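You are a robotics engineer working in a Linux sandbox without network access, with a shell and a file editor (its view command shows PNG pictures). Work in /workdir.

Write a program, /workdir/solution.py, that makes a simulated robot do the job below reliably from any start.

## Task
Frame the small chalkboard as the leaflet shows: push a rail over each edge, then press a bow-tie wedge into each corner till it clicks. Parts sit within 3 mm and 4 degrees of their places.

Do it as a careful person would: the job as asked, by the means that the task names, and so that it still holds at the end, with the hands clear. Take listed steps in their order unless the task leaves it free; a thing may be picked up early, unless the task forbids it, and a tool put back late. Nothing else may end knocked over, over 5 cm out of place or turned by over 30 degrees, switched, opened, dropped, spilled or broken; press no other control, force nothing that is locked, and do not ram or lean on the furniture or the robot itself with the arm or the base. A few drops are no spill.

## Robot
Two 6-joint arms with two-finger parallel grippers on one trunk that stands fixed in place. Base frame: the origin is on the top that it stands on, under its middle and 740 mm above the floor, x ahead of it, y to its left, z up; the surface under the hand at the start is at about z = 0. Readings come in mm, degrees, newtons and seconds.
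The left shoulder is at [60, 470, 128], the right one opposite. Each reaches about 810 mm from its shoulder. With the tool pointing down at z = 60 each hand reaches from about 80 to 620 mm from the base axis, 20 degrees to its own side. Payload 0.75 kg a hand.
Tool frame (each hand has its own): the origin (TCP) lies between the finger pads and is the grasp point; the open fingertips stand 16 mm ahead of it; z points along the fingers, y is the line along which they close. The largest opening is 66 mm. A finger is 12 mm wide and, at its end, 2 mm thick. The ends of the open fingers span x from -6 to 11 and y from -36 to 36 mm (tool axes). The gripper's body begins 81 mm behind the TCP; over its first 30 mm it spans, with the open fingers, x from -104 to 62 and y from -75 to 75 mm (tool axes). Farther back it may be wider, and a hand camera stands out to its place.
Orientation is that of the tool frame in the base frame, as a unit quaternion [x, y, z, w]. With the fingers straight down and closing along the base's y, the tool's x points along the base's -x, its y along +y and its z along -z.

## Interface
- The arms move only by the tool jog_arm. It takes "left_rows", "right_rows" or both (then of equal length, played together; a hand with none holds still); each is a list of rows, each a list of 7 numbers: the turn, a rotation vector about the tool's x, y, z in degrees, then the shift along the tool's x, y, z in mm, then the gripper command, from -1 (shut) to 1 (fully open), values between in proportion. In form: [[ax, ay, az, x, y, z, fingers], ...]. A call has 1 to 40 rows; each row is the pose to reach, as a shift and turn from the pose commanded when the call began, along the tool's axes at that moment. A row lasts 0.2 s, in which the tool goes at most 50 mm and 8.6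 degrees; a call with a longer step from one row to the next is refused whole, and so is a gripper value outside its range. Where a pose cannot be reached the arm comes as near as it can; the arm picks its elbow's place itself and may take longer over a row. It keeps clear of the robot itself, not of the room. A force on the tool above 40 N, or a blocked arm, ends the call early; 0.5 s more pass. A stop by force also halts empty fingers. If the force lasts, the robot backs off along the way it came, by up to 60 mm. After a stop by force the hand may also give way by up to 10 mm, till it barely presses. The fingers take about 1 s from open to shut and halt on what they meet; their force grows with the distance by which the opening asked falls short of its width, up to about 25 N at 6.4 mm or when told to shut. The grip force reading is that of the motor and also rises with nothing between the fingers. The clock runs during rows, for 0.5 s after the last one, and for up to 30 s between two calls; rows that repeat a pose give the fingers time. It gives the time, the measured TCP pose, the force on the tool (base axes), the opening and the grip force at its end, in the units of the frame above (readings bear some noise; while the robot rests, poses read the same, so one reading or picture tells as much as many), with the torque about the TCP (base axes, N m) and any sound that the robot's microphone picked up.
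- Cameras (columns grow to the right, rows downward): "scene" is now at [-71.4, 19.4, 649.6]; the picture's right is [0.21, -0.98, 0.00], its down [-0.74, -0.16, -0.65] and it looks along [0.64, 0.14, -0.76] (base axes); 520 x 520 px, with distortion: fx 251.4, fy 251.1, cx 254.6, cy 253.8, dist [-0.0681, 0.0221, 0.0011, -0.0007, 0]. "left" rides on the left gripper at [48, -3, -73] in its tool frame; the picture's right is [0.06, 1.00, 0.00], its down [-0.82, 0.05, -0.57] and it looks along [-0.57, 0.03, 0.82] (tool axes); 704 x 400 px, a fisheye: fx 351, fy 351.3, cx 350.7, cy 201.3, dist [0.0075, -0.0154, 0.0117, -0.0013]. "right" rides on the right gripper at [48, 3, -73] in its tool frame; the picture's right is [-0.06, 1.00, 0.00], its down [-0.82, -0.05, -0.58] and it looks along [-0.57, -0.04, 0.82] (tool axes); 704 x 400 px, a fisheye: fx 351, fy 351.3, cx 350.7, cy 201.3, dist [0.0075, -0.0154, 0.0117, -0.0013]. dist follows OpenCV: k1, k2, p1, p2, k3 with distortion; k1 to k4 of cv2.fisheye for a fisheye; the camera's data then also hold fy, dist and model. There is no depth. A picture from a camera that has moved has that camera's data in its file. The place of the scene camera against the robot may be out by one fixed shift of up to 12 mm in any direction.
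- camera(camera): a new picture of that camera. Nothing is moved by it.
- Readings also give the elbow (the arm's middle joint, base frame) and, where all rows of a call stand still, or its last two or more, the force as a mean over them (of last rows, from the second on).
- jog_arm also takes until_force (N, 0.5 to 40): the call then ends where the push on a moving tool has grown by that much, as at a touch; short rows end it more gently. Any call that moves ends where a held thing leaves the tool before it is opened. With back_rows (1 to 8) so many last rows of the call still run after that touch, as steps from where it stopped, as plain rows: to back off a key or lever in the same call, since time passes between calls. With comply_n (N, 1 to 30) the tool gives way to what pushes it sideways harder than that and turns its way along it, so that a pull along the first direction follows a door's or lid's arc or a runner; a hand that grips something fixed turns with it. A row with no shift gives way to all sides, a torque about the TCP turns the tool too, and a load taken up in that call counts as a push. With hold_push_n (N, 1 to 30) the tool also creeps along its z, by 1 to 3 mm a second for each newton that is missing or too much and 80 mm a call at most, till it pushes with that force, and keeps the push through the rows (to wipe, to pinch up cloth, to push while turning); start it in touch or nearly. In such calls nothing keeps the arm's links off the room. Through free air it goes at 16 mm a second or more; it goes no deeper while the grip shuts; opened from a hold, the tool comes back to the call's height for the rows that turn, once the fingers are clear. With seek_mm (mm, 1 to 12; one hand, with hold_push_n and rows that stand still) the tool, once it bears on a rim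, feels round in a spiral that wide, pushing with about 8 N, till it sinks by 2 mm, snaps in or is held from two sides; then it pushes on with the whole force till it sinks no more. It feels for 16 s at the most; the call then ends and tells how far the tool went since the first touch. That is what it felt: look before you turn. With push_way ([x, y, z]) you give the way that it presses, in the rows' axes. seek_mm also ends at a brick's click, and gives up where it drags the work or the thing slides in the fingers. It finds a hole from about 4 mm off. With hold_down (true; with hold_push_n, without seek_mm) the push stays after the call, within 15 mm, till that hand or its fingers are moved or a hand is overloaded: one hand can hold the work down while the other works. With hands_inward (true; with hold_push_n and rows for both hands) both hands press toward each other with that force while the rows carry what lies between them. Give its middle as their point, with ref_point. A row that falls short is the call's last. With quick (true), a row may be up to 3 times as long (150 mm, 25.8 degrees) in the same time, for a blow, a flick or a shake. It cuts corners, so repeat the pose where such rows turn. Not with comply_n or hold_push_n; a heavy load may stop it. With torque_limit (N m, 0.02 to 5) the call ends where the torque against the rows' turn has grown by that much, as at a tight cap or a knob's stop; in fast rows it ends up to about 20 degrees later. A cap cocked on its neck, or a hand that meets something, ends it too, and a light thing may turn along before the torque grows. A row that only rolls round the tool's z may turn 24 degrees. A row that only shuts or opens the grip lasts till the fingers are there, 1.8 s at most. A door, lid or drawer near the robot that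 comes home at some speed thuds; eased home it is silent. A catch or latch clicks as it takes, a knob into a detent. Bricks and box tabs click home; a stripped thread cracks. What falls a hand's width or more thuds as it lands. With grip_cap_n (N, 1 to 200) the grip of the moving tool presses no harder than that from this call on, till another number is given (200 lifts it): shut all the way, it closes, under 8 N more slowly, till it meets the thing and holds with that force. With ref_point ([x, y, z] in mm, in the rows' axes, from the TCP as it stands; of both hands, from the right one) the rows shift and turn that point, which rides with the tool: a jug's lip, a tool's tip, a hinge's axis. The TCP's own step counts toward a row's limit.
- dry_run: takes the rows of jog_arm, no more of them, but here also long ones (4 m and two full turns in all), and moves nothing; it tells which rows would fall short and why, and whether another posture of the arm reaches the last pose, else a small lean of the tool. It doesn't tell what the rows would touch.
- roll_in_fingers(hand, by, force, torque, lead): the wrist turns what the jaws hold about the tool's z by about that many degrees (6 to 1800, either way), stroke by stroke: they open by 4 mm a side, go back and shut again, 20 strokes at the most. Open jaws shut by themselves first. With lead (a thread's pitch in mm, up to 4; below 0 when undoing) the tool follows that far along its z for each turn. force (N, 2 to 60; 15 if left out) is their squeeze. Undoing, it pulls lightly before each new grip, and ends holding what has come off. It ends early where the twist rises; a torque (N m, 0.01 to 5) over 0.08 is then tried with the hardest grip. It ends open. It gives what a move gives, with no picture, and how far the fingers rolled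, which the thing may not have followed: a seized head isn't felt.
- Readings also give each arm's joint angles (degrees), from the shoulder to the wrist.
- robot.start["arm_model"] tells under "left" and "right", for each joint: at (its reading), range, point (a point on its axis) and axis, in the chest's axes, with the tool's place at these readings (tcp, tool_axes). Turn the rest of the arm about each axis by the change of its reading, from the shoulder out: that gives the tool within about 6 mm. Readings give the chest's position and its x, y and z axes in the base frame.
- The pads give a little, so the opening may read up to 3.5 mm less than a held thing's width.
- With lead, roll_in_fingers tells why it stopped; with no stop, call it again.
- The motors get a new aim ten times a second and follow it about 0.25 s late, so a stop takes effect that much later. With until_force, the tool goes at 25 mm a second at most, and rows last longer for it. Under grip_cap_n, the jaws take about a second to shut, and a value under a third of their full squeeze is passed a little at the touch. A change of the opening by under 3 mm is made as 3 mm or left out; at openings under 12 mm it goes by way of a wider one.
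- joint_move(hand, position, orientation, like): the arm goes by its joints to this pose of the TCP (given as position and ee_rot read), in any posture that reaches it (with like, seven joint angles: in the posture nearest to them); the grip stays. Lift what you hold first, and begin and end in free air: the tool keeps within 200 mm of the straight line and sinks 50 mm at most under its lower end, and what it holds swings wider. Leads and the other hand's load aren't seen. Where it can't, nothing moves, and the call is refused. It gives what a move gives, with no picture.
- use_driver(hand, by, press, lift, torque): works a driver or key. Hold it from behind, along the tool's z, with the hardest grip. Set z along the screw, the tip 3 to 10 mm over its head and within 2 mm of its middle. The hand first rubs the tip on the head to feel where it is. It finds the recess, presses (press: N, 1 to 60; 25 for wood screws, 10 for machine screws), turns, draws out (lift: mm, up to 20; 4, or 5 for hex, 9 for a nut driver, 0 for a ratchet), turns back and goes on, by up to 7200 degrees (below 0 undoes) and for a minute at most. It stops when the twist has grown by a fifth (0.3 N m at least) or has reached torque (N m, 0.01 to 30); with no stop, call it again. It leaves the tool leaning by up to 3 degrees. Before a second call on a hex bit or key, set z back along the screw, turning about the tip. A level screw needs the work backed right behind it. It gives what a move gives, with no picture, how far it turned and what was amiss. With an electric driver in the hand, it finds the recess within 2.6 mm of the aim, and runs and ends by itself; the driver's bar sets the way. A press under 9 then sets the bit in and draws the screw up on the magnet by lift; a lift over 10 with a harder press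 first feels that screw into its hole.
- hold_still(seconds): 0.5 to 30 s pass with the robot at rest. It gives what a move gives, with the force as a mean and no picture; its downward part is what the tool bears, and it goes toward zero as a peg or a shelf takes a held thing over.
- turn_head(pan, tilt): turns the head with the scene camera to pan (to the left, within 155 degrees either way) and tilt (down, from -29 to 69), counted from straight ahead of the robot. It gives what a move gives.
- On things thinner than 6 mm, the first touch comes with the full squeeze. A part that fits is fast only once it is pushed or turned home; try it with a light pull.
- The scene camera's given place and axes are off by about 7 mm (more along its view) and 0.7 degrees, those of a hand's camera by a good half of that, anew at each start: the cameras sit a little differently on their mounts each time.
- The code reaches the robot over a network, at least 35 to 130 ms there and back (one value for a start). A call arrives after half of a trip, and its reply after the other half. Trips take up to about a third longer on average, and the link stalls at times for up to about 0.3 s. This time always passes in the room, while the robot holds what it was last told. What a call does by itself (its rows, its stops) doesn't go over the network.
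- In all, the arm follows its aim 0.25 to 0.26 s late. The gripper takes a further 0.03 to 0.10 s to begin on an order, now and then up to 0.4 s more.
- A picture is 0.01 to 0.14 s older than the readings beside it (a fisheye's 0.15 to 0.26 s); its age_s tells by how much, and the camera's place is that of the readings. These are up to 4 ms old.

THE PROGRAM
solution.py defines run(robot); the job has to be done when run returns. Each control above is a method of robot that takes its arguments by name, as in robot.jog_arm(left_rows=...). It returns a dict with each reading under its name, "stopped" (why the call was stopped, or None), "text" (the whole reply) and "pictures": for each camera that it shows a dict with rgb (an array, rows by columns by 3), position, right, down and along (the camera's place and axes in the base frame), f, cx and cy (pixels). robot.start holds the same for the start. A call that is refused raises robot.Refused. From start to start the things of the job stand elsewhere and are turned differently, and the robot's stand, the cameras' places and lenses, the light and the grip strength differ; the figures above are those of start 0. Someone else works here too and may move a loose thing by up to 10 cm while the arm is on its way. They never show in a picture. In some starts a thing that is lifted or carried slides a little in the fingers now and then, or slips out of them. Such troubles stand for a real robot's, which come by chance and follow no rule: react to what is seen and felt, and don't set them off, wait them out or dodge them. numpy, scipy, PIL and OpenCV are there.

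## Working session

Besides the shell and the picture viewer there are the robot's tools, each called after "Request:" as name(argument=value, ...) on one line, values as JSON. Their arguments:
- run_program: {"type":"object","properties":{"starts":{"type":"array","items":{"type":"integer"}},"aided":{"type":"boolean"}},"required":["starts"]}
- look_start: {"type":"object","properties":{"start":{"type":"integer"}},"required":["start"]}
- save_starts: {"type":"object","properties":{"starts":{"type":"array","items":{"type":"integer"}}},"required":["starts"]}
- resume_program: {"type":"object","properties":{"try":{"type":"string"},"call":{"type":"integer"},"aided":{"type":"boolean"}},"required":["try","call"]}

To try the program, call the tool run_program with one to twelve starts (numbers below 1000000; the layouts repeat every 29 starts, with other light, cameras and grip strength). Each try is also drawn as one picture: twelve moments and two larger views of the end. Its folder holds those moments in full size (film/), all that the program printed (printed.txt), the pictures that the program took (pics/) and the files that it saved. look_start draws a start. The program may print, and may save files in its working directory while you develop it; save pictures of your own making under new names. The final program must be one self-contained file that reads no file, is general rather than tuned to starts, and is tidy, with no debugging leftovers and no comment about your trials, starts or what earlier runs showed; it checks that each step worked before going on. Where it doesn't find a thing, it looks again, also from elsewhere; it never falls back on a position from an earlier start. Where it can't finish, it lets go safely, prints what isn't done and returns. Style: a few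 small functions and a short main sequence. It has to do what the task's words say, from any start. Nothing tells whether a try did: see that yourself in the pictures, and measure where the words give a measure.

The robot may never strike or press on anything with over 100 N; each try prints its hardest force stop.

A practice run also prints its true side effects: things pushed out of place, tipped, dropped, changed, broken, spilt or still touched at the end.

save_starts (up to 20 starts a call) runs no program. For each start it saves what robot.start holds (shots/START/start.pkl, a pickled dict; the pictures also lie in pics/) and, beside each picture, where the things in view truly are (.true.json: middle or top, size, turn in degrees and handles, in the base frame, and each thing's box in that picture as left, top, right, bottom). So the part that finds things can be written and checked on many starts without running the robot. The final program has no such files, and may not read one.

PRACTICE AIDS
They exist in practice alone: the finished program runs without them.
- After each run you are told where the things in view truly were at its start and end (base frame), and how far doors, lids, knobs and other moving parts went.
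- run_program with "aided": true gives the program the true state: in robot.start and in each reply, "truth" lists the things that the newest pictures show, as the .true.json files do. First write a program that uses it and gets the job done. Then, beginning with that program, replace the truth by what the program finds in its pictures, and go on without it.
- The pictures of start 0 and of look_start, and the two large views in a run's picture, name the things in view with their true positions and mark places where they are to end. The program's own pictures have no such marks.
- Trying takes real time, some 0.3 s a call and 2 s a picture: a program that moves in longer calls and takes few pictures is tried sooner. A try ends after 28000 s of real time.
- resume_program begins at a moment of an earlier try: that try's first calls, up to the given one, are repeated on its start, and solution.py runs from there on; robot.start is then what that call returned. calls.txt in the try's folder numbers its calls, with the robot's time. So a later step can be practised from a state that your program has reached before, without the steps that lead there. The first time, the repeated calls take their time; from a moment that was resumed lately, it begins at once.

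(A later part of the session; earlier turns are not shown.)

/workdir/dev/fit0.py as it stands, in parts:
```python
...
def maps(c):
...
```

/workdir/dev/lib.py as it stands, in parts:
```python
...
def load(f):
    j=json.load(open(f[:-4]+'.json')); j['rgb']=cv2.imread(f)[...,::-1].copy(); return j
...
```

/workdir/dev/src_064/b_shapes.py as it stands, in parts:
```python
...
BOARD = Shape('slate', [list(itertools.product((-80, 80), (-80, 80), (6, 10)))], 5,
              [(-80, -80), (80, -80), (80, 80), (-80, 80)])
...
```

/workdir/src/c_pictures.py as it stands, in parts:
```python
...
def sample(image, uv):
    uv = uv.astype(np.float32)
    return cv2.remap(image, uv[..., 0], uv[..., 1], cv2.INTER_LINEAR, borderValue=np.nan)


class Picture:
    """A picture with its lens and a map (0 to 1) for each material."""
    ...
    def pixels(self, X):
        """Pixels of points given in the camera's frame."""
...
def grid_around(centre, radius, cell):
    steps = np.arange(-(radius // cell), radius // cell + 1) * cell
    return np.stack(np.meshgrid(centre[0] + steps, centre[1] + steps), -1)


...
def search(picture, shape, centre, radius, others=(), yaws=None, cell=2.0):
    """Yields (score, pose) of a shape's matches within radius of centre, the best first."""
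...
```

Request:
run_program(starts=[67,70,71,72,73,74,75,76,77,78,79,80])

```text
start 67: the program ran to its end; ended at 1304 s after 735 calls; force stops 0; side effects: none; picture: runs/067_start67/film.png
truly, at the start (base frame, mm): grooved frame rail middle [303.0, 445.0, 11.0], turned -52.0 degrees; grooved frame rail middle [256.0, -61.0, 11.0], turned -3.0 degrees; grooved frame rail middle [205.0, -130.0, 11.0], turned 1.0 degrees; grooved frame rail middle [260.0, 310.0, 11.0], turned 180.0 degrees; bow-tie wedge middle [317.0, 242.0, 7.0], turned -80.0 degrees; bow-tie wedge middle [111.0, 162.0, 7.0], turned -146.0 degrees; bow-tie wedge middle [145.0, 78.0, 7.0], turned -76.0 degrees; bow-tie wedge middle [319.0, -231.0, 7.0], turned 175.0 degrees; pumpkin leaflet middle [519.0, -535.0, 133.0], turned -90.0 degrees; pumpkin rib middle [330.0, -349.0, 67.0], turned 90.0 degrees; pumpkin rib middle [265.0, -349.0, 67.0], turned 90.0 degrees; slotted oak stand middle [265.0, -535.0, 64.0], turned -90.0 degrees; pumpkin rib middle [200.0, -349.0, 67.0], turned 90.0 degrees; small lettered chalkboard middle [260.0, 125.0, 8.0], turned -90.0 degrees; frame leaflet middle [490.0, 81.0, 133.0], turned -89.0 degrees; lantern roof middle [185.0, 672.0, 34.0], turned -88.0 degrees
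truly, at the end (base frame, mm): grooved frame rail middle [266.0, 220.0, 11.0], turned 179.0 degrees; grooved frame rail middle [264.0, 35.0, 11.0], turned -1.0 degrees; grooved frame rail middle [173.0, 129.0, 11.0], turned -91.0 degrees; grooved frame rail middle [357.0, 126.0, 11.0], turned 89.0 degrees; bow-tie wedge middle [354.0, 36.0, 20.0], turned 179.0 degrees; bow-tie wedge middle [174.0, 39.0, 20.0], turned -91.0 degrees; bow-tie wedge middle [356.0, 216.0, 20.0], turned 89.0 degrees; bow-tie wedge middle [176.0, 219.0, 20.0], turned -1.0 degrees; pumpkin rib middle [265.0, -349.0, 67.0], turned 90.0 degrees; pumpkin rib middle [200.0, -349.0, 67.0], turned 90.0 degrees; pumpkin rib middle [330.0, -349.0, 67.0], turned 90.0 degrees; slotted oak stand middle [265.0, -535.0, 64.0], turned -90.0 degrees; lantern roof middle [185.0, 672.0, 34.0], turned -88.0 degrees; pumpkin leaflet middle [519.0, -535.0, 133.0], turned -90.0 degrees; grooved corner post middle [280.0, 800.0, 70.0], turned 90.0 degrees; grooved corner post middle [210.0, 800.0, 70.0], turned 0.0 degrees
The chalkboard is framed.
cpu 36.109280242 calls 735 pics 120

start 70: the program ran to its end; ended at 1613 s after 864 calls; force stops 0; side effects: none; picture: runs/067_start70/film.png
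truly, at the start (base frame, mm): grooved frame rail middle [331.0, 423.0, 11.0], turned 174.0 degrees; grooved frame rail middle [309.0, -3.0, 11.0], turned 3.0 degrees; grooved frame rail middle [428.0, -98.0, 11.0], turned -11.0 degrees; grooved frame rail middle [142.0, 240.0, 11.0], turned -148.0 degrees; bow-tie wedge middle [279.0, 495.0, 7.0], turned 14.0 degrees; bow-tie wedge middle [525.0, 480.0, 7.0], turned 123.0 degrees; bow-tie wedge middle [508.0, -205.0, 7.0], turned 7.0 degrees; bow-tie wedge middle [343.0, -247.0, 7.0], turned -158.0 degrees; small lettered chalkboard middle [360.0, 125.0, 8.0], turned -90.0 degrees; pumpkin rib middle [300.0, -349.0, 67.0], turned 90.0 degrees; pumpkin rib middle [365.0, -349.0, 67.0], turned 90.0 degrees; pumpkin rib middle [430.0, -349.0, 67.0], turned 90.0 degrees; frame leaflet middle [609.0, 181.0, 133.0], turned -94.0 degrees
truly, at the end (base frame, mm): grooved frame rail middle [362.0, 215.0, 11.0], turned 180.0 degrees; grooved frame rail middle [270.0, 123.0, 11.0], turned -90.0 degrees; grooved frame rail middle [361.0, 31.0, 11.0], turned 0.0 degrees; grooved frame rail middle [454.0, 123.0, 11.0], turned 90.0 degrees; bow-tie wedge middle [271.0, 33.0, 20.0], turned -91.0 degrees; bow-tie wedge middle [451.0, 33.0, 20.0], turned 180.0 degrees; bow-tie wedge middle [453.0, 213.0, 20.0], turned 90.0 degrees; bow-tie wedge middle [272.0, 213.0, 20.0], turned 0.0 degrees; pumpkin rib middle [300.0, -349.0, 67.0], turned 90.0 degrees; pumpkin rib middle [365.0, -349.0, 67.0], turned 90.0 degrees; pumpkin rib middle [430.0, -349.0, 67.0], turned 90.0 degrees; slotted oak stand middle [365.0, -535.0, 64.0], turned -90.0 degrees; lantern roof middle [285.0, 672.0, 34.0], turned -88.0 degrees; carrying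 ring middle [150.0, 730.0, 24.0], turned -60.0 degrees; grooved corner post middle [310.0, 800.0, 70.0], turned 0.0 degrees; grooved corner post middle [380.0, 800.0, 70.0], turned 90.0 degrees
The chalkboard is framed.
cpu 34.682046583 calls 864 pics 102

start 71: the program ran to its end; ended at 1356 s after 623 calls; force stops 0; side effects: none; picture: runs/067_start71/film.png
truly, at the start (base frame, mm): grooved frame rail middle [313.0, 392.0, 11.0], turned -167.0 degrees; grooved frame rail middle [315.0, -24.0, 11.0], turned 161.0 degrees; grooved frame rail middle [446.0, -115.0, 11.0], turned -1.0 degrees; grooved frame rail middle [249.0, 302.0, 11.0], turned 175.0 degrees; bow-tie wedge middle [182.0, 140.0, 7.0], turned 0.0 degrees; bow-tie wedge middle [483.0, 462.0, 7.0], turned -104.0 degrees; bow-tie wedge middle [287.0, -139.0, 7.0], turned 161.0 degrees; bow-tie wedge middle [380.0, -205.0, 7.0], turned 177.0 degrees; small lettered chalkboard middle [360.0, 125.0, 8.0], turned -90.0 degrees; pumpkin rib middle [365.0, -349.0, 67.0], turned 90.0 degrees; pumpkin rib middle [300.0, -349.0, 67.0], turned 90.0 degrees; pumpkin rib middle [430.0, -349.0, 67.0], turned 90.0 degrees; frame leaflet middle [586.0, 185.0, 133.0], turned -90.0 degrees
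truly, at the end (base frame, mm): grooved frame rail middle [318.0, 383.0, 11.0], turned -168.0 degrees; grooved frame rail middle [267.0, 125.0, 11.0], turned -90.0 degrees; grooved frame rail middle [361.0, 34.0, 11.0], turned 0.0 degrees; grooved frame rail middle [455.0, 144.0, 11.0], turned 89.0 degrees; bow-tie wedge middle [182.0, 140.0, 7.0], turned 0.0 degrees; bow-tie wedge middle [483.0, 462.0, 7.0], turned -104.0 degrees; bow-tie wedge middle [287.0, -139.0, 7.0], turned 161.0 degrees; bow-tie wedge middle [380.0, -205.0, 7.0], turned 177.0 degrees; pumpkin rib middle [300.0, -349.0, 67.0], turned 90.0 degrees; pumpkin rib middle [365.0, -349.0, 67.0], turned 90.0 degrees; pumpkin rib middle [430.0, -349.0, 67.0], turned 90.0 degrees; slotted oak stand middle [365.0, -535.0, 64.0], turned -90.0 degrees; lantern roof middle [285.0, 672.0, 34.0], turned -88.0 degrees; carrying ring middle [150.0, 730.0, 24.0], turned -60.0 degrees; grooved corner post middle [310.0, 800.0, 70.0], turned 0.0 degrees; grooved corner post middle [380.0, 800.0, 70.0], turned 90.0 degrees
Gave up: something is in the way of a part. Not done: push on rail 4, press in wedge 1, press in wedge 2, press in wedge 3, press in wedge 4
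cpu 96.172166263 calls 623 pics 109

start 72: the program ran to its end; ended at 1037 s after 563 calls; force stops 0; side effects: none; picture: runs/067_start72/film.png
truly, at the start (base frame, mm): grooved frame rail middle [300.0, 372.0, 11.0], turned -176.0 degrees; grooved frame rail middle [373.0, -46.0, 11.0], turned 2.0 degrees; grooved frame rail middle [284.0, -119.0, 11.0], turned -2.0 degrees; grooved frame rail middle [298.0, 282.0, 11.0], turned 177.0 degrees; bow-tie wedge middle [468.0, 353.0, 7.0], turned 3.0 degrees; bow-tie wedge middle [191.0, 451.0, 7.0], turned -97.0 degrees; bow-tie wedge middle [507.0, -139.0, 7.0], turned 157.0 degrees; bow-tie wedge middle [361.0, -235.0, 7.0], turned 22.0 degrees; small lettered chalkboard middle [360.0, 125.0, 8.0], turned -90.0 degrees; frame leaflet middle [602.0, 119.0, 133.0], turned -89.0 degrees; pumpkin rib middle [365.0, -349.0, 67.0], turned 90.0 degrees; pumpkin rib middle [300.0, -349.0, 67.0], turned 90.0 degrees; pumpkin rib middle [430.0, -349.0, 67.0], turned 90.0 degrees
truly, at the end (base frame, mm): grooved frame rail middle [360.0, 217.0, 11.0], turned 180.0 degrees; grooved frame rail middle [360.0, 33.0, 11.0], turned 0.0 degrees; grooved frame rail middle [268.0, 125.0, 11.0], turned -90.0 degrees; grooved frame rail middle [452.0, 124.0, 11.0], turned 90.0 degrees; bow-tie wedge middle [270.0, 35.0, 20.0], turned -90.0 degrees; bow-tie wedge middle [450.0, 34.0, 20.0], turned 0.0 degrees; bow-tie wedge middle [450.0, 214.0, 20.0], turned -90.0 degrees; bow-tie wedge middle [270.0, 215.0, 20.0], turned 180.0 degrees; pumpkin rib middle [300.0, -349.0, 67.0], turned 90.0 degrees; pumpkin rib middle [365.0, -349.0, 67.0], turned 90.0 degrees; pumpkin rib middle [430.0,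 -349.0, 67.0], turned 90.0 degrees; slotted oak stand middle [365.0, -535.0, 64.0], turned -90.0 degrees; lantern roof middle [285.0, 672.0, 34.0], turned -88.0 degrees; carrying ring middle [150.0, 730.0, 24.0], turned -60.0 degrees; grooved corner post middle [310.0, 800.0, 70.0], turned 0.0 degrees; grooved corner post middle [380.0, 800.0, 70.0], turned 90.0 degrees
The chalkboard is framed.
cpu 33.970369698 calls 563 pics 86

start 73: the program ran to its end; ended at 1263 s after 730 calls; force stops 0; side effects: none; picture: runs/067_start73/film.png
truly, at the start (base frame, mm): grooved frame rail middle [292.0, 434.0, 11.0], turned 0.0 degrees; grooved frame rail middle [133.0, 138.0, 11.0], turned 79.0 degrees; grooved frame rail middle [185.0, -77.0, 11.0], turned -27.0 degrees; grooved frame rail middle [276.0, 352.0, 11.0], turned 170.0 degrees; bow-tie wedge middle [367.0, 559.0, 7.0], turned 114.0 degrees; bow-tie wedge middle [197.0, 513.0, 7.0], turned -101.0 degrees; bow-tie wedge middle [460.0, -121.0, 7.0], turned 63.0 degrees; bow-tie wedge middle [374.0, 22.0, 7.0], turned 145.0 degrees; slotted oak stand middle [315.0, -485.0, 64.0], turned -90.0 degrees; pumpkin leaflet middle [569.0, -485.0, 133.0], turned -90.0 degrees; pumpkin rib middle [380.0, -299.0, 67.0], turned 90.0 degrees; pumpkin rib middle [315.0, -299.0, 67.0], turned 90.0 degrees; pumpkin rib middle [250.0, -299.0, 67.0], turned 90.0 degrees; frame leaflet middle [542.0, 194.0, 133.0], turned -92.0 degrees; small lettered chalkboard middle [310.0, 175.0, 8.0], turned -90.0 degrees; lantern roof middle [235.0, 722.0, 34.0], turned -88.0 degrees
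truly, at the end (base frame, mm): grooved frame rail middle [311.0, 269.0, 11.0], turned -180.0 degrees; grooved frame rail middle [219.0, 176.0, 11.0], turned -90.0 degrees; grooved frame rail middle [312.0, 84.0, 11.0], turned 0.0 degrees; grooved frame rail middle [404.0, 177.0, 11.0], turned 90.0 degrees; bow-tie wedge middle [402.0, 86.0, 20.0], turned -180.0 degrees; bow-tie wedge middle [222.0, 86.0, 20.0], turned 90.0 degrees; bow-tie wedge middle [221.0, 266.0, 20.0], turned -180.0 degrees; bow-tie wedge middle [401.0, 267.0, 20.0], turned -90.0 degrees; pumpkin rib middle [250.0, -299.0, 67.0], turned 90.0 degrees; pumpkin rib middle [315.0, -299.0, 67.0], turned 90.0 degrees; pumpkin rib middle [380.0, -299.0, 67.0], turned 90.0 degrees; slotted oak stand middle [315.0, -485.0, 64.0], turned -90.0 degrees; lantern roof middle [235.0, 722.0, 34.0], turned -88.0 degrees; pumpkin leaflet middle [569.0, -485.0, 133.0], turned -90.0 degrees; small lettered chalkboard middle [312.0, 177.0, 8.0], turned -90.0 degrees; grooved corner post middle [260.0, 850.0, 70.0], turned 0.0 degrees
The chalkboard is framed.
cpu 34.417490772 calls 730 pics 110

start 74: the program ran to its end; ended at 1640 s after 848 calls; force stops 0; side effects: none; picture: runs/067_start74/film.png
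truly, at the start (base frame, mm): grooved frame rail middle [360.0, 380.0, 11.0], turned 180.0 degrees; grooved frame rail middle [323.0, -18.0, 11.0], turned 174.0 degrees; grooved frame rail middle [381.0, -121.0, 11.0], turned -10.0 degrees; grooved frame rail middle [380.0, 288.0, 11.0], turned -21.0 degrees; bow-tie wedge middle [203.0, 447.0, 7.0], turned 95.0 degrees; bow-tie wedge middle [424.0, 476.0, 7.0], turned -82.0 degrees; bow-tie wedge middle [296.0, -222.0, 7.0], turned -122.0 degrees; bow-tie wedge middle [566.0, -127.0, 7.0], turned -173.0 degrees; small lettered chalkboard middle [360.0, 125.0, 8.0], turned -90.0 degrees; frame leaflet middle [611.0, 119.0, 133.0], turned -89.0 degrees; pumpkin rib middle [300.0, -349.0, 67.0], turned 90.0 degrees; pumpkin rib middle [365.0, -349.0, 67.0], turned 90.0 degrees; pumpkin rib middle [430.0, -349.0, 67.0], turned 90.0 degrees; lantern roof middle [285.0, 672.0, 34.0], turned -88.0 degrees
truly, at the end (base frame, mm): grooved frame rail middle [361.0, 217.0, 11.0], turned -180.0 degrees; grooved frame rail middle [269.0, 125.0, 11.0], turned -90.0 degrees; grooved frame rail middle [362.0, 33.0, 11.0], turned 0.0 degrees; grooved frame rail middle [453.0, 125.0, 11.0], turned 90.0 degrees; bow-tie wedge middle [272.0, 35.0, 20.0], turned -90.0 degrees; bow-tie wedge middle [452.0, 35.0, 20.0], turned 180.0 degrees; bow-tie wedge middle [271.0, 215.0, 20.0], turned 0.0 degrees; bow-tie wedge middle [451.0, 215.0, 20.0], turned -90.0 degrees; pumpkin rib middle [300.0, -349.0, 67.0], turned 90.0 degrees; pumpkin rib middle [365.0, -349.0, 67.0], turned 90.0 degrees; pumpkin rib middle [430.0, -349.0, 67.0], turned 90.0 degrees; slotted oak stand middle [365.0, -535.0, 64.0], turned -90.0 degrees; lantern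 roof middle [285.0, 672.0, 34.0], turned -88.0 degrees; carrying ring middle [150.0, 730.0, 24.0], turned -60.0 degrees; grooved corner post middle [310.0, 800.0, 70.0], turned 0.0 degrees; grooved corner post middle [380.0, 800.0, 70.0], turned 90.0 degrees
The chalkboard is framed.
cpu 45.324952918 calls 848 pics 116

start 75: the program ran to its end; ended at 1008 s after 570 calls; force stops 0; side effects: none; picture: runs/067_start75/film.png
truly, at the start (base frame, mm): grooved frame rail middle [327.0, 376.0, 11.0], turned 177.0 degrees; grooved frame rail middle [307.0, -3.0, 11.0], turned -173.0 degrees; grooved frame rail middle [338.0, -107.0, 11.0], turned -16.0 degrees; grooved frame rail middle [336.0, 318.0, 11.0], turned -180.0 degrees; bow-tie wedge middle [179.0, 159.0, 7.0], turned 72.0 degrees; bow-tie wedge middle [322.0, 446.0, 7.0], turned -35.0 degrees; bow-tie wedge middle [530.0, -89.0, 7.0], turned 88.0 degrees; bow-tie wedge middle [345.0, -277.0, 7.0], turned -168.0 degrees; frame leaflet middle [598.0, 184.0, 133.0], turned -93.0 degrees; small lettered chalkboard middle [360.0, 125.0, 8.0], turned -90.0 degrees; pumpkin rib middle [300.0, -349.0, 67.0], turned 90.0 degrees; pumpkin rib middle [365.0, -349.0, 67.0], turned 90.0 degrees; pumpkin rib middle [430.0, -349.0, 67.0], turned 90.0 degrees; lantern roof middle [285.0, 672.0, 34.0], turned -88.0 degrees
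truly, at the end (base frame, mm): grooved frame rail middle [358.0, 217.0, 11.0], turned -179.0 degrees; grooved frame rail middle [268.0, 123.0, 11.0], turned -89.0 degrees; grooved frame rail middle [363.0, 32.0, 11.0], turned 1.0 degrees; grooved frame rail middle [453.0, 126.0, 11.0], turned 92.0 degrees; bow-tie wedge middle [453.0, 36.0, 20.0], turned -179.0 degrees; bow-tie wedge middle [272.0, 33.0, 20.0], turned -89.0 degrees; bow-tie wedge middle [448.0, 216.0, 20.0], turned 91.0 degrees; bow-tie wedge middle [268.0, 213.0, 20.0], turned 1.0 degrees; pumpkin rib middle [300.0, -349.0, 67.0], turned 90.0 degrees; pumpkin rib middle [365.0, -349.0, 67.0], turned 90.0 degrees; pumpkin rib middle [430.0, -349.0, 67.0], turned 90.0 degrees; slotted oak stand middle [365.0, -535.0, 64.0], turned -90.0 degrees; lantern roof middle [285.0, 672.0, 34.0], turned -88.0 degrees; carrying ring middle [150.0, 730.0, 24.0], turned -60.0 degrees; grooved corner post middle [310.0, 800.0, 70.0], turned 0.0 degrees; grooved corner post middle [380.0, 800.0, 70.0], turned 90.0 degrees
The chalkboard is framed.
cpu 33.788582588 calls 570 pics 84

start 76: the program ran to its end; ended at 1727 s after 905 calls; force stops 0; side effects: none; picture: runs/067_start76/film.png
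truly, at the start (base frame, mm): grooved frame rail middle [348.0, 401.0, 11.0], turned -172.0 degrees; grooved frame rail middle [297.0, -24.0, 11.0], turned -4.0 degrees; grooved frame rail middle [351.0, -112.0, 11.0], turned 4.0 degrees; grooved frame rail middle [279.0, 274.0, 11.0], turned 173.0 degrees; bow-tie wedge middle [331.0, 474.0, 7.0], turned 83.0 degrees; bow-tie wedge middle [451.0, 492.0, 7.0], turned -87.0 degrees; bow-tie wedge middle [290.0, -221.0, 7.0], turned -119.0 degrees; bow-tie wedge middle [228.0, 60.0, 7.0], turned 65.0 degrees; small lettered chalkboard middle [360.0, 125.0, 8.0], turned -90.0 degrees; pumpkin rib middle [365.0, -349.0, 67.0], turned 90.0 degrees; pumpkin rib middle [300.0, -349.0, 67.0], turned 90.0 degrees; pumpkin rib middle [430.0, -349.0, 67.0], turned 90.0 degrees; frame leaflet middle [591.0, 212.0, 133.0], turned -93.0 degrees; lantern roof middle [285.0, 672.0, 34.0], turned -88.0 degrees
truly, at the end (base frame, mm): grooved frame rail middle [363.0, 218.0, 11.0], turned 179.0 degrees; grooved frame rail middle [361.0, 33.0, 11.0], turned -1.0 degrees; grooved frame rail middle [270.0, 127.0, 11.0], turned -91.0 degrees; grooved frame rail middle [454.0, 124.0, 11.0], turned 89.0 degrees; bow-tie wedge middle [271.0, 37.0, 20.0], turned -91.0 degrees; bow-tie wedge middle [453.0, 214.0, 20.0], turned 89.0 degrees; bow-tie wedge middle [273.0, 217.0, 20.0], turned 179.0 degrees; bow-tie wedge middle [451.0, 34.0, 20.0], turned 179.0 degrees; pumpkin rib middle [300.0, -349.0, 67.0], turned 90.0 degrees; pumpkin rib middle [365.0, -349.0, 67.0], turned 90.0 degrees; pumpkin rib middle [430.0, -349.0, 67.0], turned 90.0 degrees; slotted oak stand middle [365.0, -535.0, 64.0], turned -90.0 degrees; lantern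 roof middle [285.0, 672.0, 34.0], turned -88.0 degrees; carrying ring middle [150.0, 730.0, 24.0], turned -60.0 degrees; grooved corner post middle [310.0, 800.0, 70.0], turned 0.0 degrees; grooved corner post middle [380.0, 800.0, 70.0], turned 90.0 degrees
The chalkboard is framed.
cpu 43.639482161 calls 905 pics 131

start 77: the program ran to its end; ended at 1104 s after 625 calls; force stops 0; side effects: none; picture: runs/067_start77/film.png
truly, at the start (base frame, mm): grooved frame rail middle [221.0, 284.0, 11.0], turned -172.0 degrees; grooved frame rail middle [177.0, -63.0, 11.0], turned -1.0 degrees; grooved frame rail middle [164.0, -160.0, 11.0], turned 0.0 degrees; grooved frame rail middle [112.0, 125.0, 11.0], turned 96.0 degrees; bow-tie wedge middle [337.0, 492.0, 7.0], turned -53.0 degrees; bow-tie wedge middle [379.0, 246.0, 7.0], turned 124.0 degrees; bow-tie wedge middle [372.0, -216.0, 7.0], turned 61.0 degrees; bow-tie wedge middle [241.0, -250.0, 7.0], turned 128.0 degrees; pumpkin leaflet middle [519.0, -535.0, 133.0], turned -90.0 degrees; pumpkin rib middle [330.0, -349.0, 67.0], turned 90.0 degrees; pumpkin rib middle [265.0, -349.0, 67.0], turned 90.0 degrees; slotted oak stand middle [265.0, -535.0, 64.0], turned -90.0 degrees; pumpkin rib middle [200.0, -349.0, 67.0], turned 90.0 degrees; small lettered chalkboard middle [260.0, 125.0, 8.0], turned -90.0 degrees; frame leaflet middle [518.0, 96.0, 133.0], turned -90.0 degrees; mug middle [535.0, 685.0, 48.0], turned 60.0 degrees
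truly, at the end (base frame, mm): grooved frame rail middle [262.0, 220.0, 11.0], turned 179.0 degrees; grooved frame rail middle [354.0, 126.0, 11.0], turned 89.0 degrees; grooved frame rail middle [260.0, 36.0, 11.0], turned -1.0 degrees; grooved frame rail middle [169.0, 129.0, 11.0], turned -91.0 degrees; bow-tie wedge middle [170.0, 39.0, 20.0], turned -91.0 degrees; bow-tie wedge middle [350.0, 36.0, 20.0], turned -1.0 degrees; bow-tie wedge middle [352.0, 216.0, 20.0], turned 89.0 degrees; bow-tie wedge middle [172.0, 219.0, 20.0], turned -1.0 degrees; pumpkin rib middle [265.0, -349.0, 67.0], turned 90.0 degrees; pumpkin rib middle [200.0, -349.0, 67.0], turned 90.0 degrees; pumpkin rib middle [330.0, -349.0, 67.0], turned 90.0 degrees; slotted oak stand middle [265.0, -535.0, 64.0], turned -90.0 degrees; lantern roof middle [185.0, 672.0, 34.0], turned -88.0 degrees; pumpkin leaflet middle [519.0, -535.0, 133.0], turned -90.0 degrees; grooved corner post middle [280.0, 800.0, 70.0], turned 90.0 degrees; grooved corner post middle [210.0, 800.0, 70.0], turned 0.0 degrees
The chalkboard is framed.
cpu 31.911424739 calls 625 pics 91

start 78: the program ran to its end; ended at 1218 s after 689 calls; force stops 0; side effects: none; picture: runs/067_start78/film.png
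truly, at the start (base frame, mm): grooved frame rail middle [314.0, 424.0, 11.0], turned -179.0 degrees; grooved frame rail middle [274.0, 14.0, 11.0], turned -18.0 degrees; grooved frame rail middle [318.0, -90.0, 11.0], turned -5.0 degrees; grooved frame rail middle [264.0, 347.0, 11.0], turned -177.0 degrees; bow-tie wedge middle [278.0, 507.0, 7.0], turned 110.0 degrees; bow-tie wedge middle [426.0, 504.0, 7.0], turned 34.0 degrees; bow-tie wedge middle [488.0, -126.0, 7.0], turned 66.0 degrees; bow-tie wedge middle [203.0, -174.0, 7.0], turned -20.0 degrees; slotted oak stand middle [315.0, -485.0, 64.0], turned -90.0 degrees; pumpkin leaflet middle [569.0, -485.0, 133.0], turned -90.0 degrees; pumpkin rib middle [380.0, -299.0, 67.0], turned 90.0 degrees; pumpkin rib middle [315.0, -299.0, 67.0], turned 90.0 degrees; pumpkin rib middle [250.0, -299.0, 67.0], turned 90.0 degrees; lantern roof middle [235.0, 722.0, 34.0], turned -88.0 degrees; small lettered chalkboard middle [310.0, 175.0, 8.0], turned -90.0 degrees; mug middle [585.0, 735.0, 48.0], turned 60.0 degrees
truly, at the end (base frame, mm): grooved frame rail middle [314.0, 268.0, 11.0], turned 179.0 degrees; grooved frame rail middle [220.0, 177.0, 11.0], turned -91.0 degrees; grooved frame rail middle [310.0, 83.0, 11.0], turned -1.0 degrees; grooved frame rail middle [404.0, 174.0, 11.0], turned 89.0 degrees; bow-tie wedge middle [220.0, 87.0, 20.0], turned -91.0 degrees; bow-tie wedge middle [400.0, 84.0, 20.0], turned 179.0 degrees; bow-tie wedge middle [404.0, 264.0, 20.0], turned 89.0 degrees; bow-tie wedge middle [224.0, 267.0, 20.0], turned 179.0 degrees; pumpkin rib middle [250.0, -299.0, 67.0], turned 90.0 degrees; pumpkin rib middle [315.0, -299.0, 67.0], turned 90.0 degrees; pumpkin rib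 middle [380.0, -299.0, 67.0], turned 90.0 degrees; slotted oak stand middle [315.0, -485.0, 64.0], turned -90.0 degrees; lantern roof middle [235.0, 722.0, 34.0], turned -88.0 degrees; pumpkin leaflet middle [574.0, -490.0, 133.0], turned -91.0 degrees; small lettered chalkboard middle [312.0, 175.0, 8.0], turned -91.0 degrees; grooved corner post middle [260.0, 850.0, 70.0], turned 0.0 degrees
The chalkboard is framed.
cpu 35.877554902 calls 689 pics 98

start 79: the program ran to its end; ended at 1243 s after 673 calls; force stops 0; side effects: none; picture: runs/067_start79/film.png
truly, at the start (base frame, mm): grooved frame rail middle [322.0, 368.0, 11.0], turned 33.0 degrees; grooved frame rail middle [339.0, -78.0, 11.0], turned 1.0 degrees; grooved frame rail middle [310.0, -130.0, 11.0], turned 0.0 degrees; grooved frame rail middle [345.0, -9.0, 11.0], turned -171.0 degrees; bow-tie wedge middle [154.0, 371.0, 7.0], turned 44.0 degrees; bow-tie wedge middle [349.0, 482.0, 7.0], turned -174.0 degrees; bow-tie wedge middle [253.0, -214.0, 7.0], turned 136.0 degrees; bow-tie wedge middle [317.0, -273.0, 7.0], turned -124.0 degrees; pumpkin rib middle [380.0, -349.0, 67.0], turned 90.0 degrees; pumpkin rib middle [315.0, -349.0, 67.0], turned 90.0 degrees; slotted oak stand middle [315.0, -535.0, 64.0], turned -90.0 degrees; pumpkin leaflet middle [569.0, -535.0, 133.0], turned -90.0 degrees; pumpkin rib middle [250.0, -349.0, 67.0], turned 90.0 degrees; frame leaflet middle [569.0, 125.0, 133.0], turned -90.0 degrees; small lettered chalkboard middle [310.0, 125.0, 8.0], turned -90.0 degrees
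truly, at the end (base frame, mm): grooved frame rail middle [309.0, 219.0, 11.0], turned 180.0 degrees; grooved frame rail middle [401.0, 126.0, 11.0], turned 90.0 degrees; grooved frame rail middle [310.0, 34.0, 11.0], turned 0.0 degrees; grooved frame rail middle [217.0, 127.0, 11.0], turned -90.0 degrees; bow-tie wedge middle [400.0, 36.0, 20.0], turned 180.0 degrees; bow-tie wedge middle [219.0, 37.0, 20.0], turned 90.0 degrees; bow-tie wedge middle [399.0, 216.0, 20.0], turned -90.0 degrees; bow-tie wedge middle [219.0, 217.0, 20.0], turned 0.0 degrees; pumpkin rib middle [250.0, -349.0, 67.0], turned 90.0 degrees; pumpkin rib middle [315.0, -349.0, 67.0], turned 90.0 degrees; pumpkin rib middle [380.0, -349.0, 67.0], turned 90.0 degrees; slotted oak stand middle [315.0, -535.0, 64.0], turned -90.0 degrees; lantern roof middle [235.0, 672.0, 34.0], turned -88.0 degrees; grooved corner post middle [260.0, 800.0, 70.0], turned 0.0 degrees; grooved corner post middle [330.0, 800.0, 70.0], turned 90.0 degrees; pumpkin leaflet middle [569.0, -535.0, 133.0], turned -90.0 degrees
The chalkboard is framed.
cpu 45.916514193 calls 673 pics 94

start 80: the program ran to its end; ended at 89 s after 98 calls; force stops 0; side effects: none; picture: runs/067_start80/film.png
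truly, at the start (base frame, mm): grooved frame rail middle [381.0, 467.0, 11.0], turned -164.0 degrees; grooved frame rail middle [308.0, 56.0, 11.0], turned -170.0 degrees; grooved frame rail middle [291.0, -66.0, 11.0], turned 179.0 degrees; grooved frame rail middle [394.0, 615.0, 11.0], turned -24.0 degrees; bow-tie wedge middle [415.0, 338.0, 7.0], turned -175.0 degrees; bow-tie wedge middle [347.0, 360.0, 7.0], turned 85.0 degrees; bow-tie wedge middle [227.0, -186.0, 7.0], turned 80.0 degrees; bow-tie wedge middle [466.0, 70.0, 7.0], turned 72.0 degrees; pumpkin rib middle [300.0, -249.0, 67.0], turned 90.0 degrees; pumpkin rib middle [365.0, -249.0, 67.0], turned 90.0 degrees; pumpkin rib middle [430.0, -249.0, 67.0], turned 90.0 degrees; small lettered chalkboard middle [360.0, 225.0, 8.0], turned -90.0 degrees; frame leaflet middle [619.0, 225.0, 133.0], turned -90.0 degrees
truly, at the end (base frame, mm): grooved frame rail middle [381.0, 467.0, 11.0], turned -164.0 degrees; grooved frame rail middle [308.0, 56.0, 11.0], turned -170.0 degrees; grooved frame rail middle [291.0, -66.0, 11.0], turned 179.0 degrees; grooved frame rail middle [394.0, 615.0, 11.0], turned -24.0 degrees; bow-tie wedge middle [415.0, 338.0, 7.0], turned -175.0 degrees; bow-tie wedge middle [347.0, 360.0, 7.0], turned 85.0 degrees; bow-tie wedge middle [227.0, -186.0, 7.0], turned 80.0 degrees; bow-tie wedge middle [466.0, 70.0, 7.0], turned 72.0 degrees; pumpkin rib middle [300.0, -249.0, 67.0], turned 90.0 degrees; pumpkin rib middle [365.0, -249.0, 67.0], turned 90.0 degrees; slotted oak stand middle [365.0, -435.0, 64.0], turned -90.0 degrees; pumpkin rib middle [430.0, -249.0, 67.0], turned 90.0 degrees; small lettered chalkboard middle [360.0, 225.0, 8.0], turned -90.0 degrees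; lantern roof middle [285.0, 772.0, 34.0], turned -88.0 degrees; pumpkin leaflet middle [619.0, -435.0, 133.0], turned -90.0 degrees
Gave up: the board was not found. Not done: find the board, push on rail 1, push on rail 2, push on rail 3, push on rail 4, press in wedge 1, press in wedge 2, press in wedge 3, press in wedge 4
cpu 12.548400186 calls 98 pics 0
```

```bash
cd /workdir; ls runs/067_start80/pics | head -8; cat runs/067_start80/trace.txt | head -20; grep -n -E "!!|SNAP|fit_rail|lay_rail|recover|locate|lay_flat|#" runs/067_start71/trace.txt | cut -c1-220 | head -120
```

```text
000_left.json
000_left.png
000_right.json
000_right.png
000_scene.json
000_scene.png
005_scene.json
005_scene.png
 10  let_go right
 10  let_go left
 18  let_go right
 18  let_go left
 26  let_go right
 26  let_go left
 34  let_go right
 34  let_go left
 42  let_go right
 42  let_go left
 50  let_go right
 50  let_go left
 58  let_go right
 58  let_go left
 66  let_go right
 66  let_go left
 74  let_go right
 74  let_go left
 82  let_go right
 82  let_go left
9: 24  SNAP 24
10: 24  fit_rail  270
11: 24    lay_rail  270
52: 69  SNAP 69
53: 69  fit_rail  0
54: 69    lay_rail  0
104:137  SNAP 137
105:137  fit_rail  90
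106:137    lay_rail  90
155:186  SNAP 186
156:186  fit_rail  180
157:186    lay_rail  180
176:206          # stopped in row 6 (left hand): the force on the tool changed by as much as was asked; the commanded pose now lies on the row's line, as far along as the tool got []
178:206        !! set_down Trouble('something is in the way of a part')
179:206      !! lay_rail Trouble('something is in the way of a part')
180:206    !! fit_rail Trouble('something is in the way of a part')
187:213  recover 
188:213    locate left R[ 315.59  390.56 -167.13]
193:224  fit_rail  180
194:224    lay_rail  180
213:244          # stopped in row 6 (left hand): the force on the tool changed by as much as was asked; the commanded pose now lies on the row's line, as far along as the tool got []
215:244        !! set_down Trouble('something is in the way of a part')
216:244      !! lay_rail Trouble('something is in the way of a part')
217:244    !! fit_rail Trouble('something is in the way of a part')
224:251  recover 
225:251    locate left R[ 316.25  390.25 -167.38]
230:262  fit_rail  180
231:262    lay_rail  180
250:282          # stopped in row 6 (left hand): the force on the tool changed by as much as was asked; the commanded pose now lies on the row's line, as far along as the tool got []
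252:282        !! set_down Trouble('something is in the way of a part')
253:282      !! lay_rail Trouble('something is in the way of a part')
254:282    !! fit_rail Trouble('something is in the way of a part')
261:289  recover 
262:289    locate left R[ 316.57  391.86 -167.36]
267:300  fit_rail  180
268:300    lay_rail  180
287:320          # stopped in row 6 (left hand): the force on the tool changed by as much as was asked; the commanded pose now lies on the row's line, as far along as the tool got []
289:320        !! set_down Trouble('something is in the way of a part')
290:320      !! lay_rail Trouble('something is in the way of a part')
291:320    !! fit_rail Trouble('something is in the way of a part')
299:328  recover 
300:328    locate left R[ 316.51  392.03 -167.07]
305:339  fit_rail  180
306:339    lay_rail  180
319:354          # stopped in row 10 (left hand): the held thing left the tool; the commanded pose is now the measured one []
320:354        !! fetch Trouble('a part slipped out of the fingers')
321:354      !! lay_rail Trouble('a part slipped out of the fingers')
322:354    !! fit_rail Trouble('a part slipped out of the fingers')
325:356  recover 
326:356    locate left R[ 317.61  392.47 -166.89]
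331:367  fit_rail  180
332:367    lay_rail  180
351:387          # stopped in row 6 (left hand): the force on the tool changed by as much as was asked; the commanded pose now lies on the row's line, as far along as the tool got []
353:387        !! set_down Trouble('something is in the way of a part')
354:387      !! lay_rail Trouble('something is in the way of a part')
355:387    !! fit_rail Trouble('something is in the way of a part')
362:394  recover 
363:394    locate left R[ 317.78  385.96 -168.2 ]
368:405  fit_rail  180
369:405    lay_rail  180
388:425          # stopped in row 6 (left hand): the force on the tool changed by as much as was asked; the commanded pose now lies on the row's line, as far along as the tool got []
390:425        !! set_down Trouble('something is in the way of a part')
391:425      !! lay_rail Trouble('something is in the way of a part')
392:425    !! fit_rail Trouble('something is in the way of a part')
399:432  recover 
400:432    locate left R[ 317.48  384.66 -168.17]
405:443  fit_rail  180
406:443    lay_rail  180
425:463          # stopped in row 6 (left hand): the force on the tool changed by as much as was asked; the commanded pose now lies on the row's line, as far along as the tool got []
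427:463        !! set_down Trouble('something is in the way of a part')
428:463      !! lay_rail Trouble('something is in the way of a part')
429:463    !! fit_rail Trouble('something is in the way of a part')
436:470  recover 
437:470    locate left R[ 318.04  383.46 -168.33]
442:481  fit_rail  180
443:481    lay_rail  180
462:501          # stopped in row 6 (left hand): the force on the tool changed by as much as was asked; the commanded pose now lies on the row's line, as far along as the tool got []
464:501        !! set_down Trouble('something is in the way of a part')
465:501      !! lay_rail Trouble('something is in the way of a part')
466:501    !! fit_rail Trouble('something is in the way of a part')
473:508  recover 
474:508    locate left R[ 318.65  382.55 -168.39]
479:519  fit_rail  180
480:519    lay_rail  180
499:539          # stopped in row 6 (left hand): the force on the tool changed by as much as was asked; the commanded pose now lies on the row's line, as far along as the tool got []
501:539        !! set_down Trouble('something is in the way of a part')
502:539      !! lay_rail Trouble('something is in the way of a part')
503:539    !! fit_rail Trouble('something is in the way of a part')
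510:546  recover 
511:546    locate left R[ 320.04  381.3  -168.05]
516:557  fit_rail  180
517:557    lay_rail  180
536:577          # stopped in row 6 (left hand): the force on the tool changed by as much as was asked; the commanded pose now lies on the row's line, as far along as the tool got []
538:577        !! set_down Trouble('something is in the way of a part')
539:577      !! lay_rail Trouble('something is in the way of a part')
540:577    !! fit_rail Trouble('something is in the way of a part')
547:584  recover 
548:584    locate left R[ 320.18  380.72 -168.22]
553:595  fit_rail  180
554:595    lay_rail  180
574:616          # stopped in row 6 (left hand): the force on the tool changed by as much as was asked; the commanded pose now lies on the row's line, as far along as the tool got []
576:616        !! set_down Trouble('something is in the way of a part')
577:616      !! lay_rail Trouble('something is in the way of a part')
578:616    !! fit_rail Trouble('something is in the way of a part')
```

View /workdir/runs/067_start80/film.png

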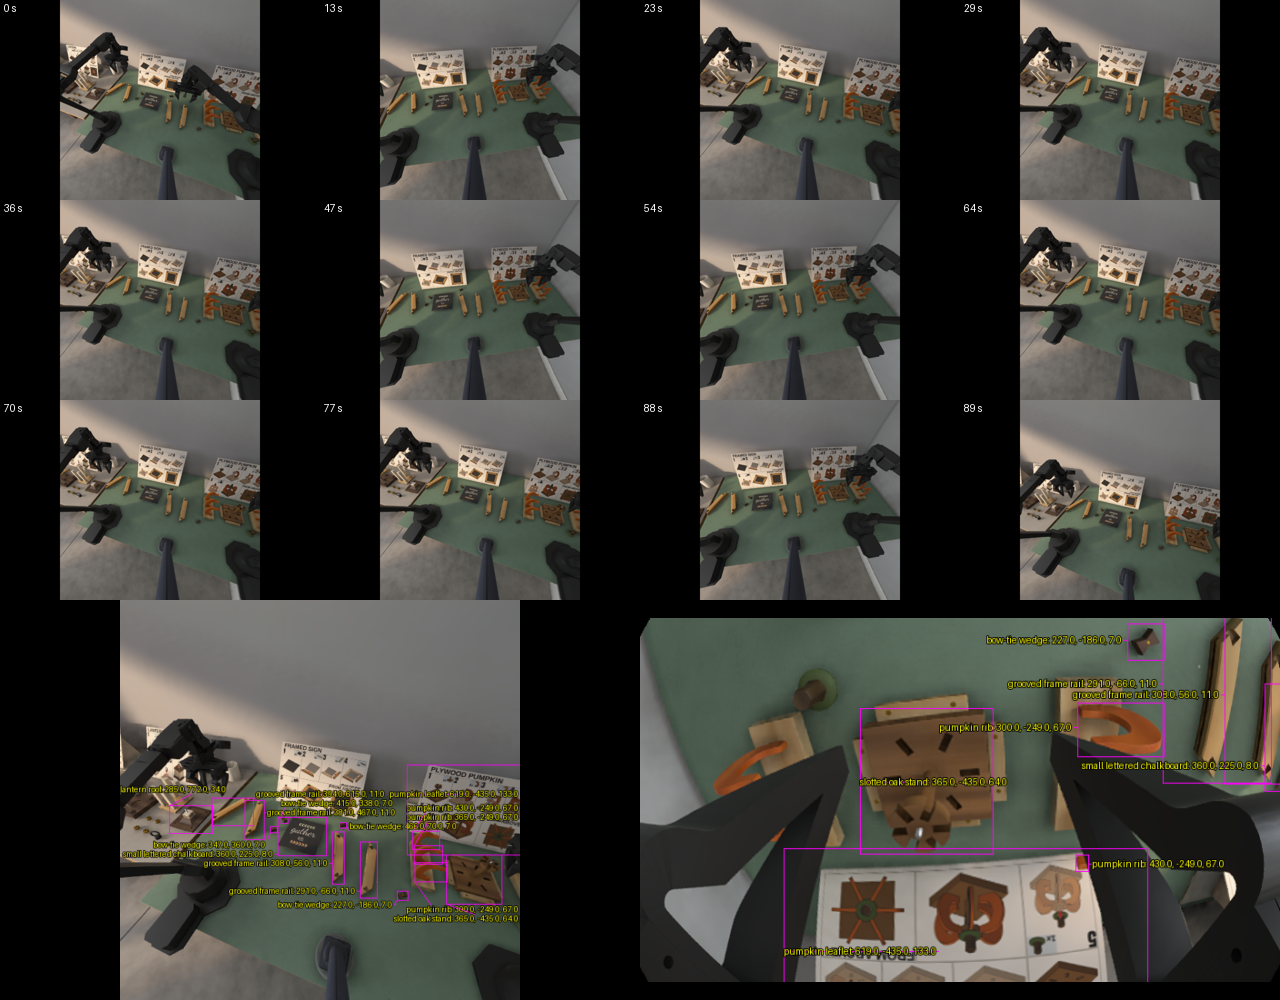

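```bash
cd /workdir; sed -n '/^def stencil/,$p' src/c_pictures.py; ls shots | wc -l; cat > dev/t75.py <<'E'
from lib import *
fs=sorted(glob.glob('/workdir/runs/067_start80/pics/*_scene.png'))[1:5]
ims=[]
for f in fs:
    P=Picture(load(f)); s=list(itertools.islice(search(P,BOARD,np.array([330,150]),400,cell=3),2)); print(s)
    g=grid_around((360,225),150,1)
    u=P.pixels((np.dstack([g,np.full(g.shape[:2],10)])-P.p)@P.R)
    rgb=sample(P.rgb,u); 
    ims.append(np.hstack([np.uint8((rgb[...,::-1]*2).clip(0,255))]+[cv2.cvtColor(np.uint8(255*np.nan_to_num(sample(P.maps[m],u))),cv2.COLOR_GRAY2BGR) for m in('slate','dark','mat')]))
    r,gg,b=np.log(P.rgb).transpose(2,0,1); green=(r-gg<-0.08)&(b<gg)&(gg>3.8)
    print(green.sum(),[np.median(v[green]).round(2) for v in (r-gg,b-gg,gg)],[np.percentile((sample(v-np.median(v[green]),u))[80:220,80:220],[10,30,50,70]).round(2) for v in (r-gg,b-gg,gg)])
cv2.imwrite('m1.png',np.vstack(ims[:2]))
E
cd dev; python t75.py
```

```text
def stencil(shape, yaw, cell, grow=0.0):
    """Top view of a shape, grown by some mm, as a small map."""
    half = int((norm(np.array(shape.footprint)).max() + 14) / cell)
    image = np.zeros((8 * half + 4, 8 * half + 4), np.float32)
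    corners = np.int32((np.array(shape.footprint) @ rz(yaw)[:2, :2].T * 4 / cell + 4 * half + 1.5) * 16)
    cv2.fillPoly(image, [corners], 1, shift=4)
    if grow:
        cv2.polylines(image, [corners], True, 1, int(8 * grow / cell), shift=4)
    return cv2.resize(image, None, fx=0.25, fy=0.25, interpolation=cv2.INTER_AREA)


def search(picture, shape, centre, radius, others=(), yaws=None, cell=2.0):
    """Yields (score, pose) of a shape's matches within radius of centre, the best first."""
    material, heights, period, step = {BOARD: ('slate', [10], 90, 3), RAIL: ('brown', [1, 11, 20], 360, 3),
                                       WEDGE: ('walnut', [3, 12], 180, 12)}[shape]
    grid = grid_around(centre, radius + norm(np.array(shape.footprint)).max() + 14, cell)
    solid = np.min([picture.from_above(material, grid, z) for z in heights], 0)
    bare = np.max([picture.from_above('mat', grid, z) for z in heights], 0) if shape is WEDGE else 1 - solid
    solid, bare = np.nan_to_num(solid - 0.5), np.nan_to_num(bare - 0.5)
    best, best_yaw = np.full(solid.shape, -1.0), np.zeros(solid.shape)
    for yaw in np.arange(*(yaws or (0, period)), step):
        inside = stencil(shape, yaw, cell)
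        ring = stencil(shape, yaw, cell, 9) - inside
        score = cv2.filter2D(solid, -1, inside / inside.sum()) + cv2.filter2D(bare, -1, ring / ring.sum())
        best_yaw[score > best] = yaw
        best = np.maximum(best, score)
    best[(norm(grid - centre[:2]) > radius) | (grid[..., 0] < 50)] = -1
    for part in others:
        best[covered(grid, part.shape, part.pose, 16 if part.shape is shape else 6)] = -1
    while True:
        at = np.unravel_index(best.argmax(), best.shape)
        pose = np.append(grid[at], best_yaw[at])
        yield best[at], pose
        best[covered(grid, shape, pose, 16)] = -1


def covered(points, shape, pose, margin):
    """Which of the points (x, y) lie within a margin of the box round a shape."""
    local = (points[..., :2] - pose[:2]) @ rz(pose[2])[:2, :2]
    return (abs(local) <= np.max(np.abs(shape.footprint), 0) + margin).all(-1)


29
[(np.float64(0.5255076885223389), array([363., 225.,   0.])), (np.float64(0.400174081325531), array([ 87., 447.,  87.]))]
57690 [np.float32(-0.16), np.float32(-0.12), np.float32(4.52)] [array([0.2 , 0.21, 0.22, 0.23]), array([0.01, 0.07, 0.08, 0.1 ]), array([-0.63, -0.56, -0.52, -0.21])]
[(np.float64(0.5278478264808655), array([360., 225.,   0.])), (np.float64(0.4062981605529785), array([ 84., 447.,  87.]))]
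61225 [np.float32(-0.17), np.float32(-0.12), np.float32(4.5)] [array([0.2 , 0.22, 0.23, 0.24]), array([0.  , 0.06, 0.08, 0.1 ]), array([-0.62, -0.56, -0.51, -0.21])]
[(np.float64(0.5338971614837646), array([366., 225.,   0.])), (np.float64(0.40057238936424255), array([ 90., 447.,   0.]))]
62302 [np.float32(-0.16), np.float32(-0.12), np.float32(4.51)] [array([0.2 , 0.21, 0.22, 0.23]), array([-0.  ,  0.06,  0.08,  0.1 ]), array([-0.64, -0.56, -0.52, -0.23])]
[(np.float64(0.5317327380180359), array([363., 225.,   0.])), (np.float64(0.39386311173439026), array([ 87., 447.,   0.]))]
68069 [np.float32(-0.17), np.float32(-0.12), np.float32(4.51)] [array([0.2 , 0.22, 0.23, 0.24]), array([-0.  ,  0.07,  0.08,  0.1 ]), array([-0.64, -0.56, -0.52, -0.21])]
```

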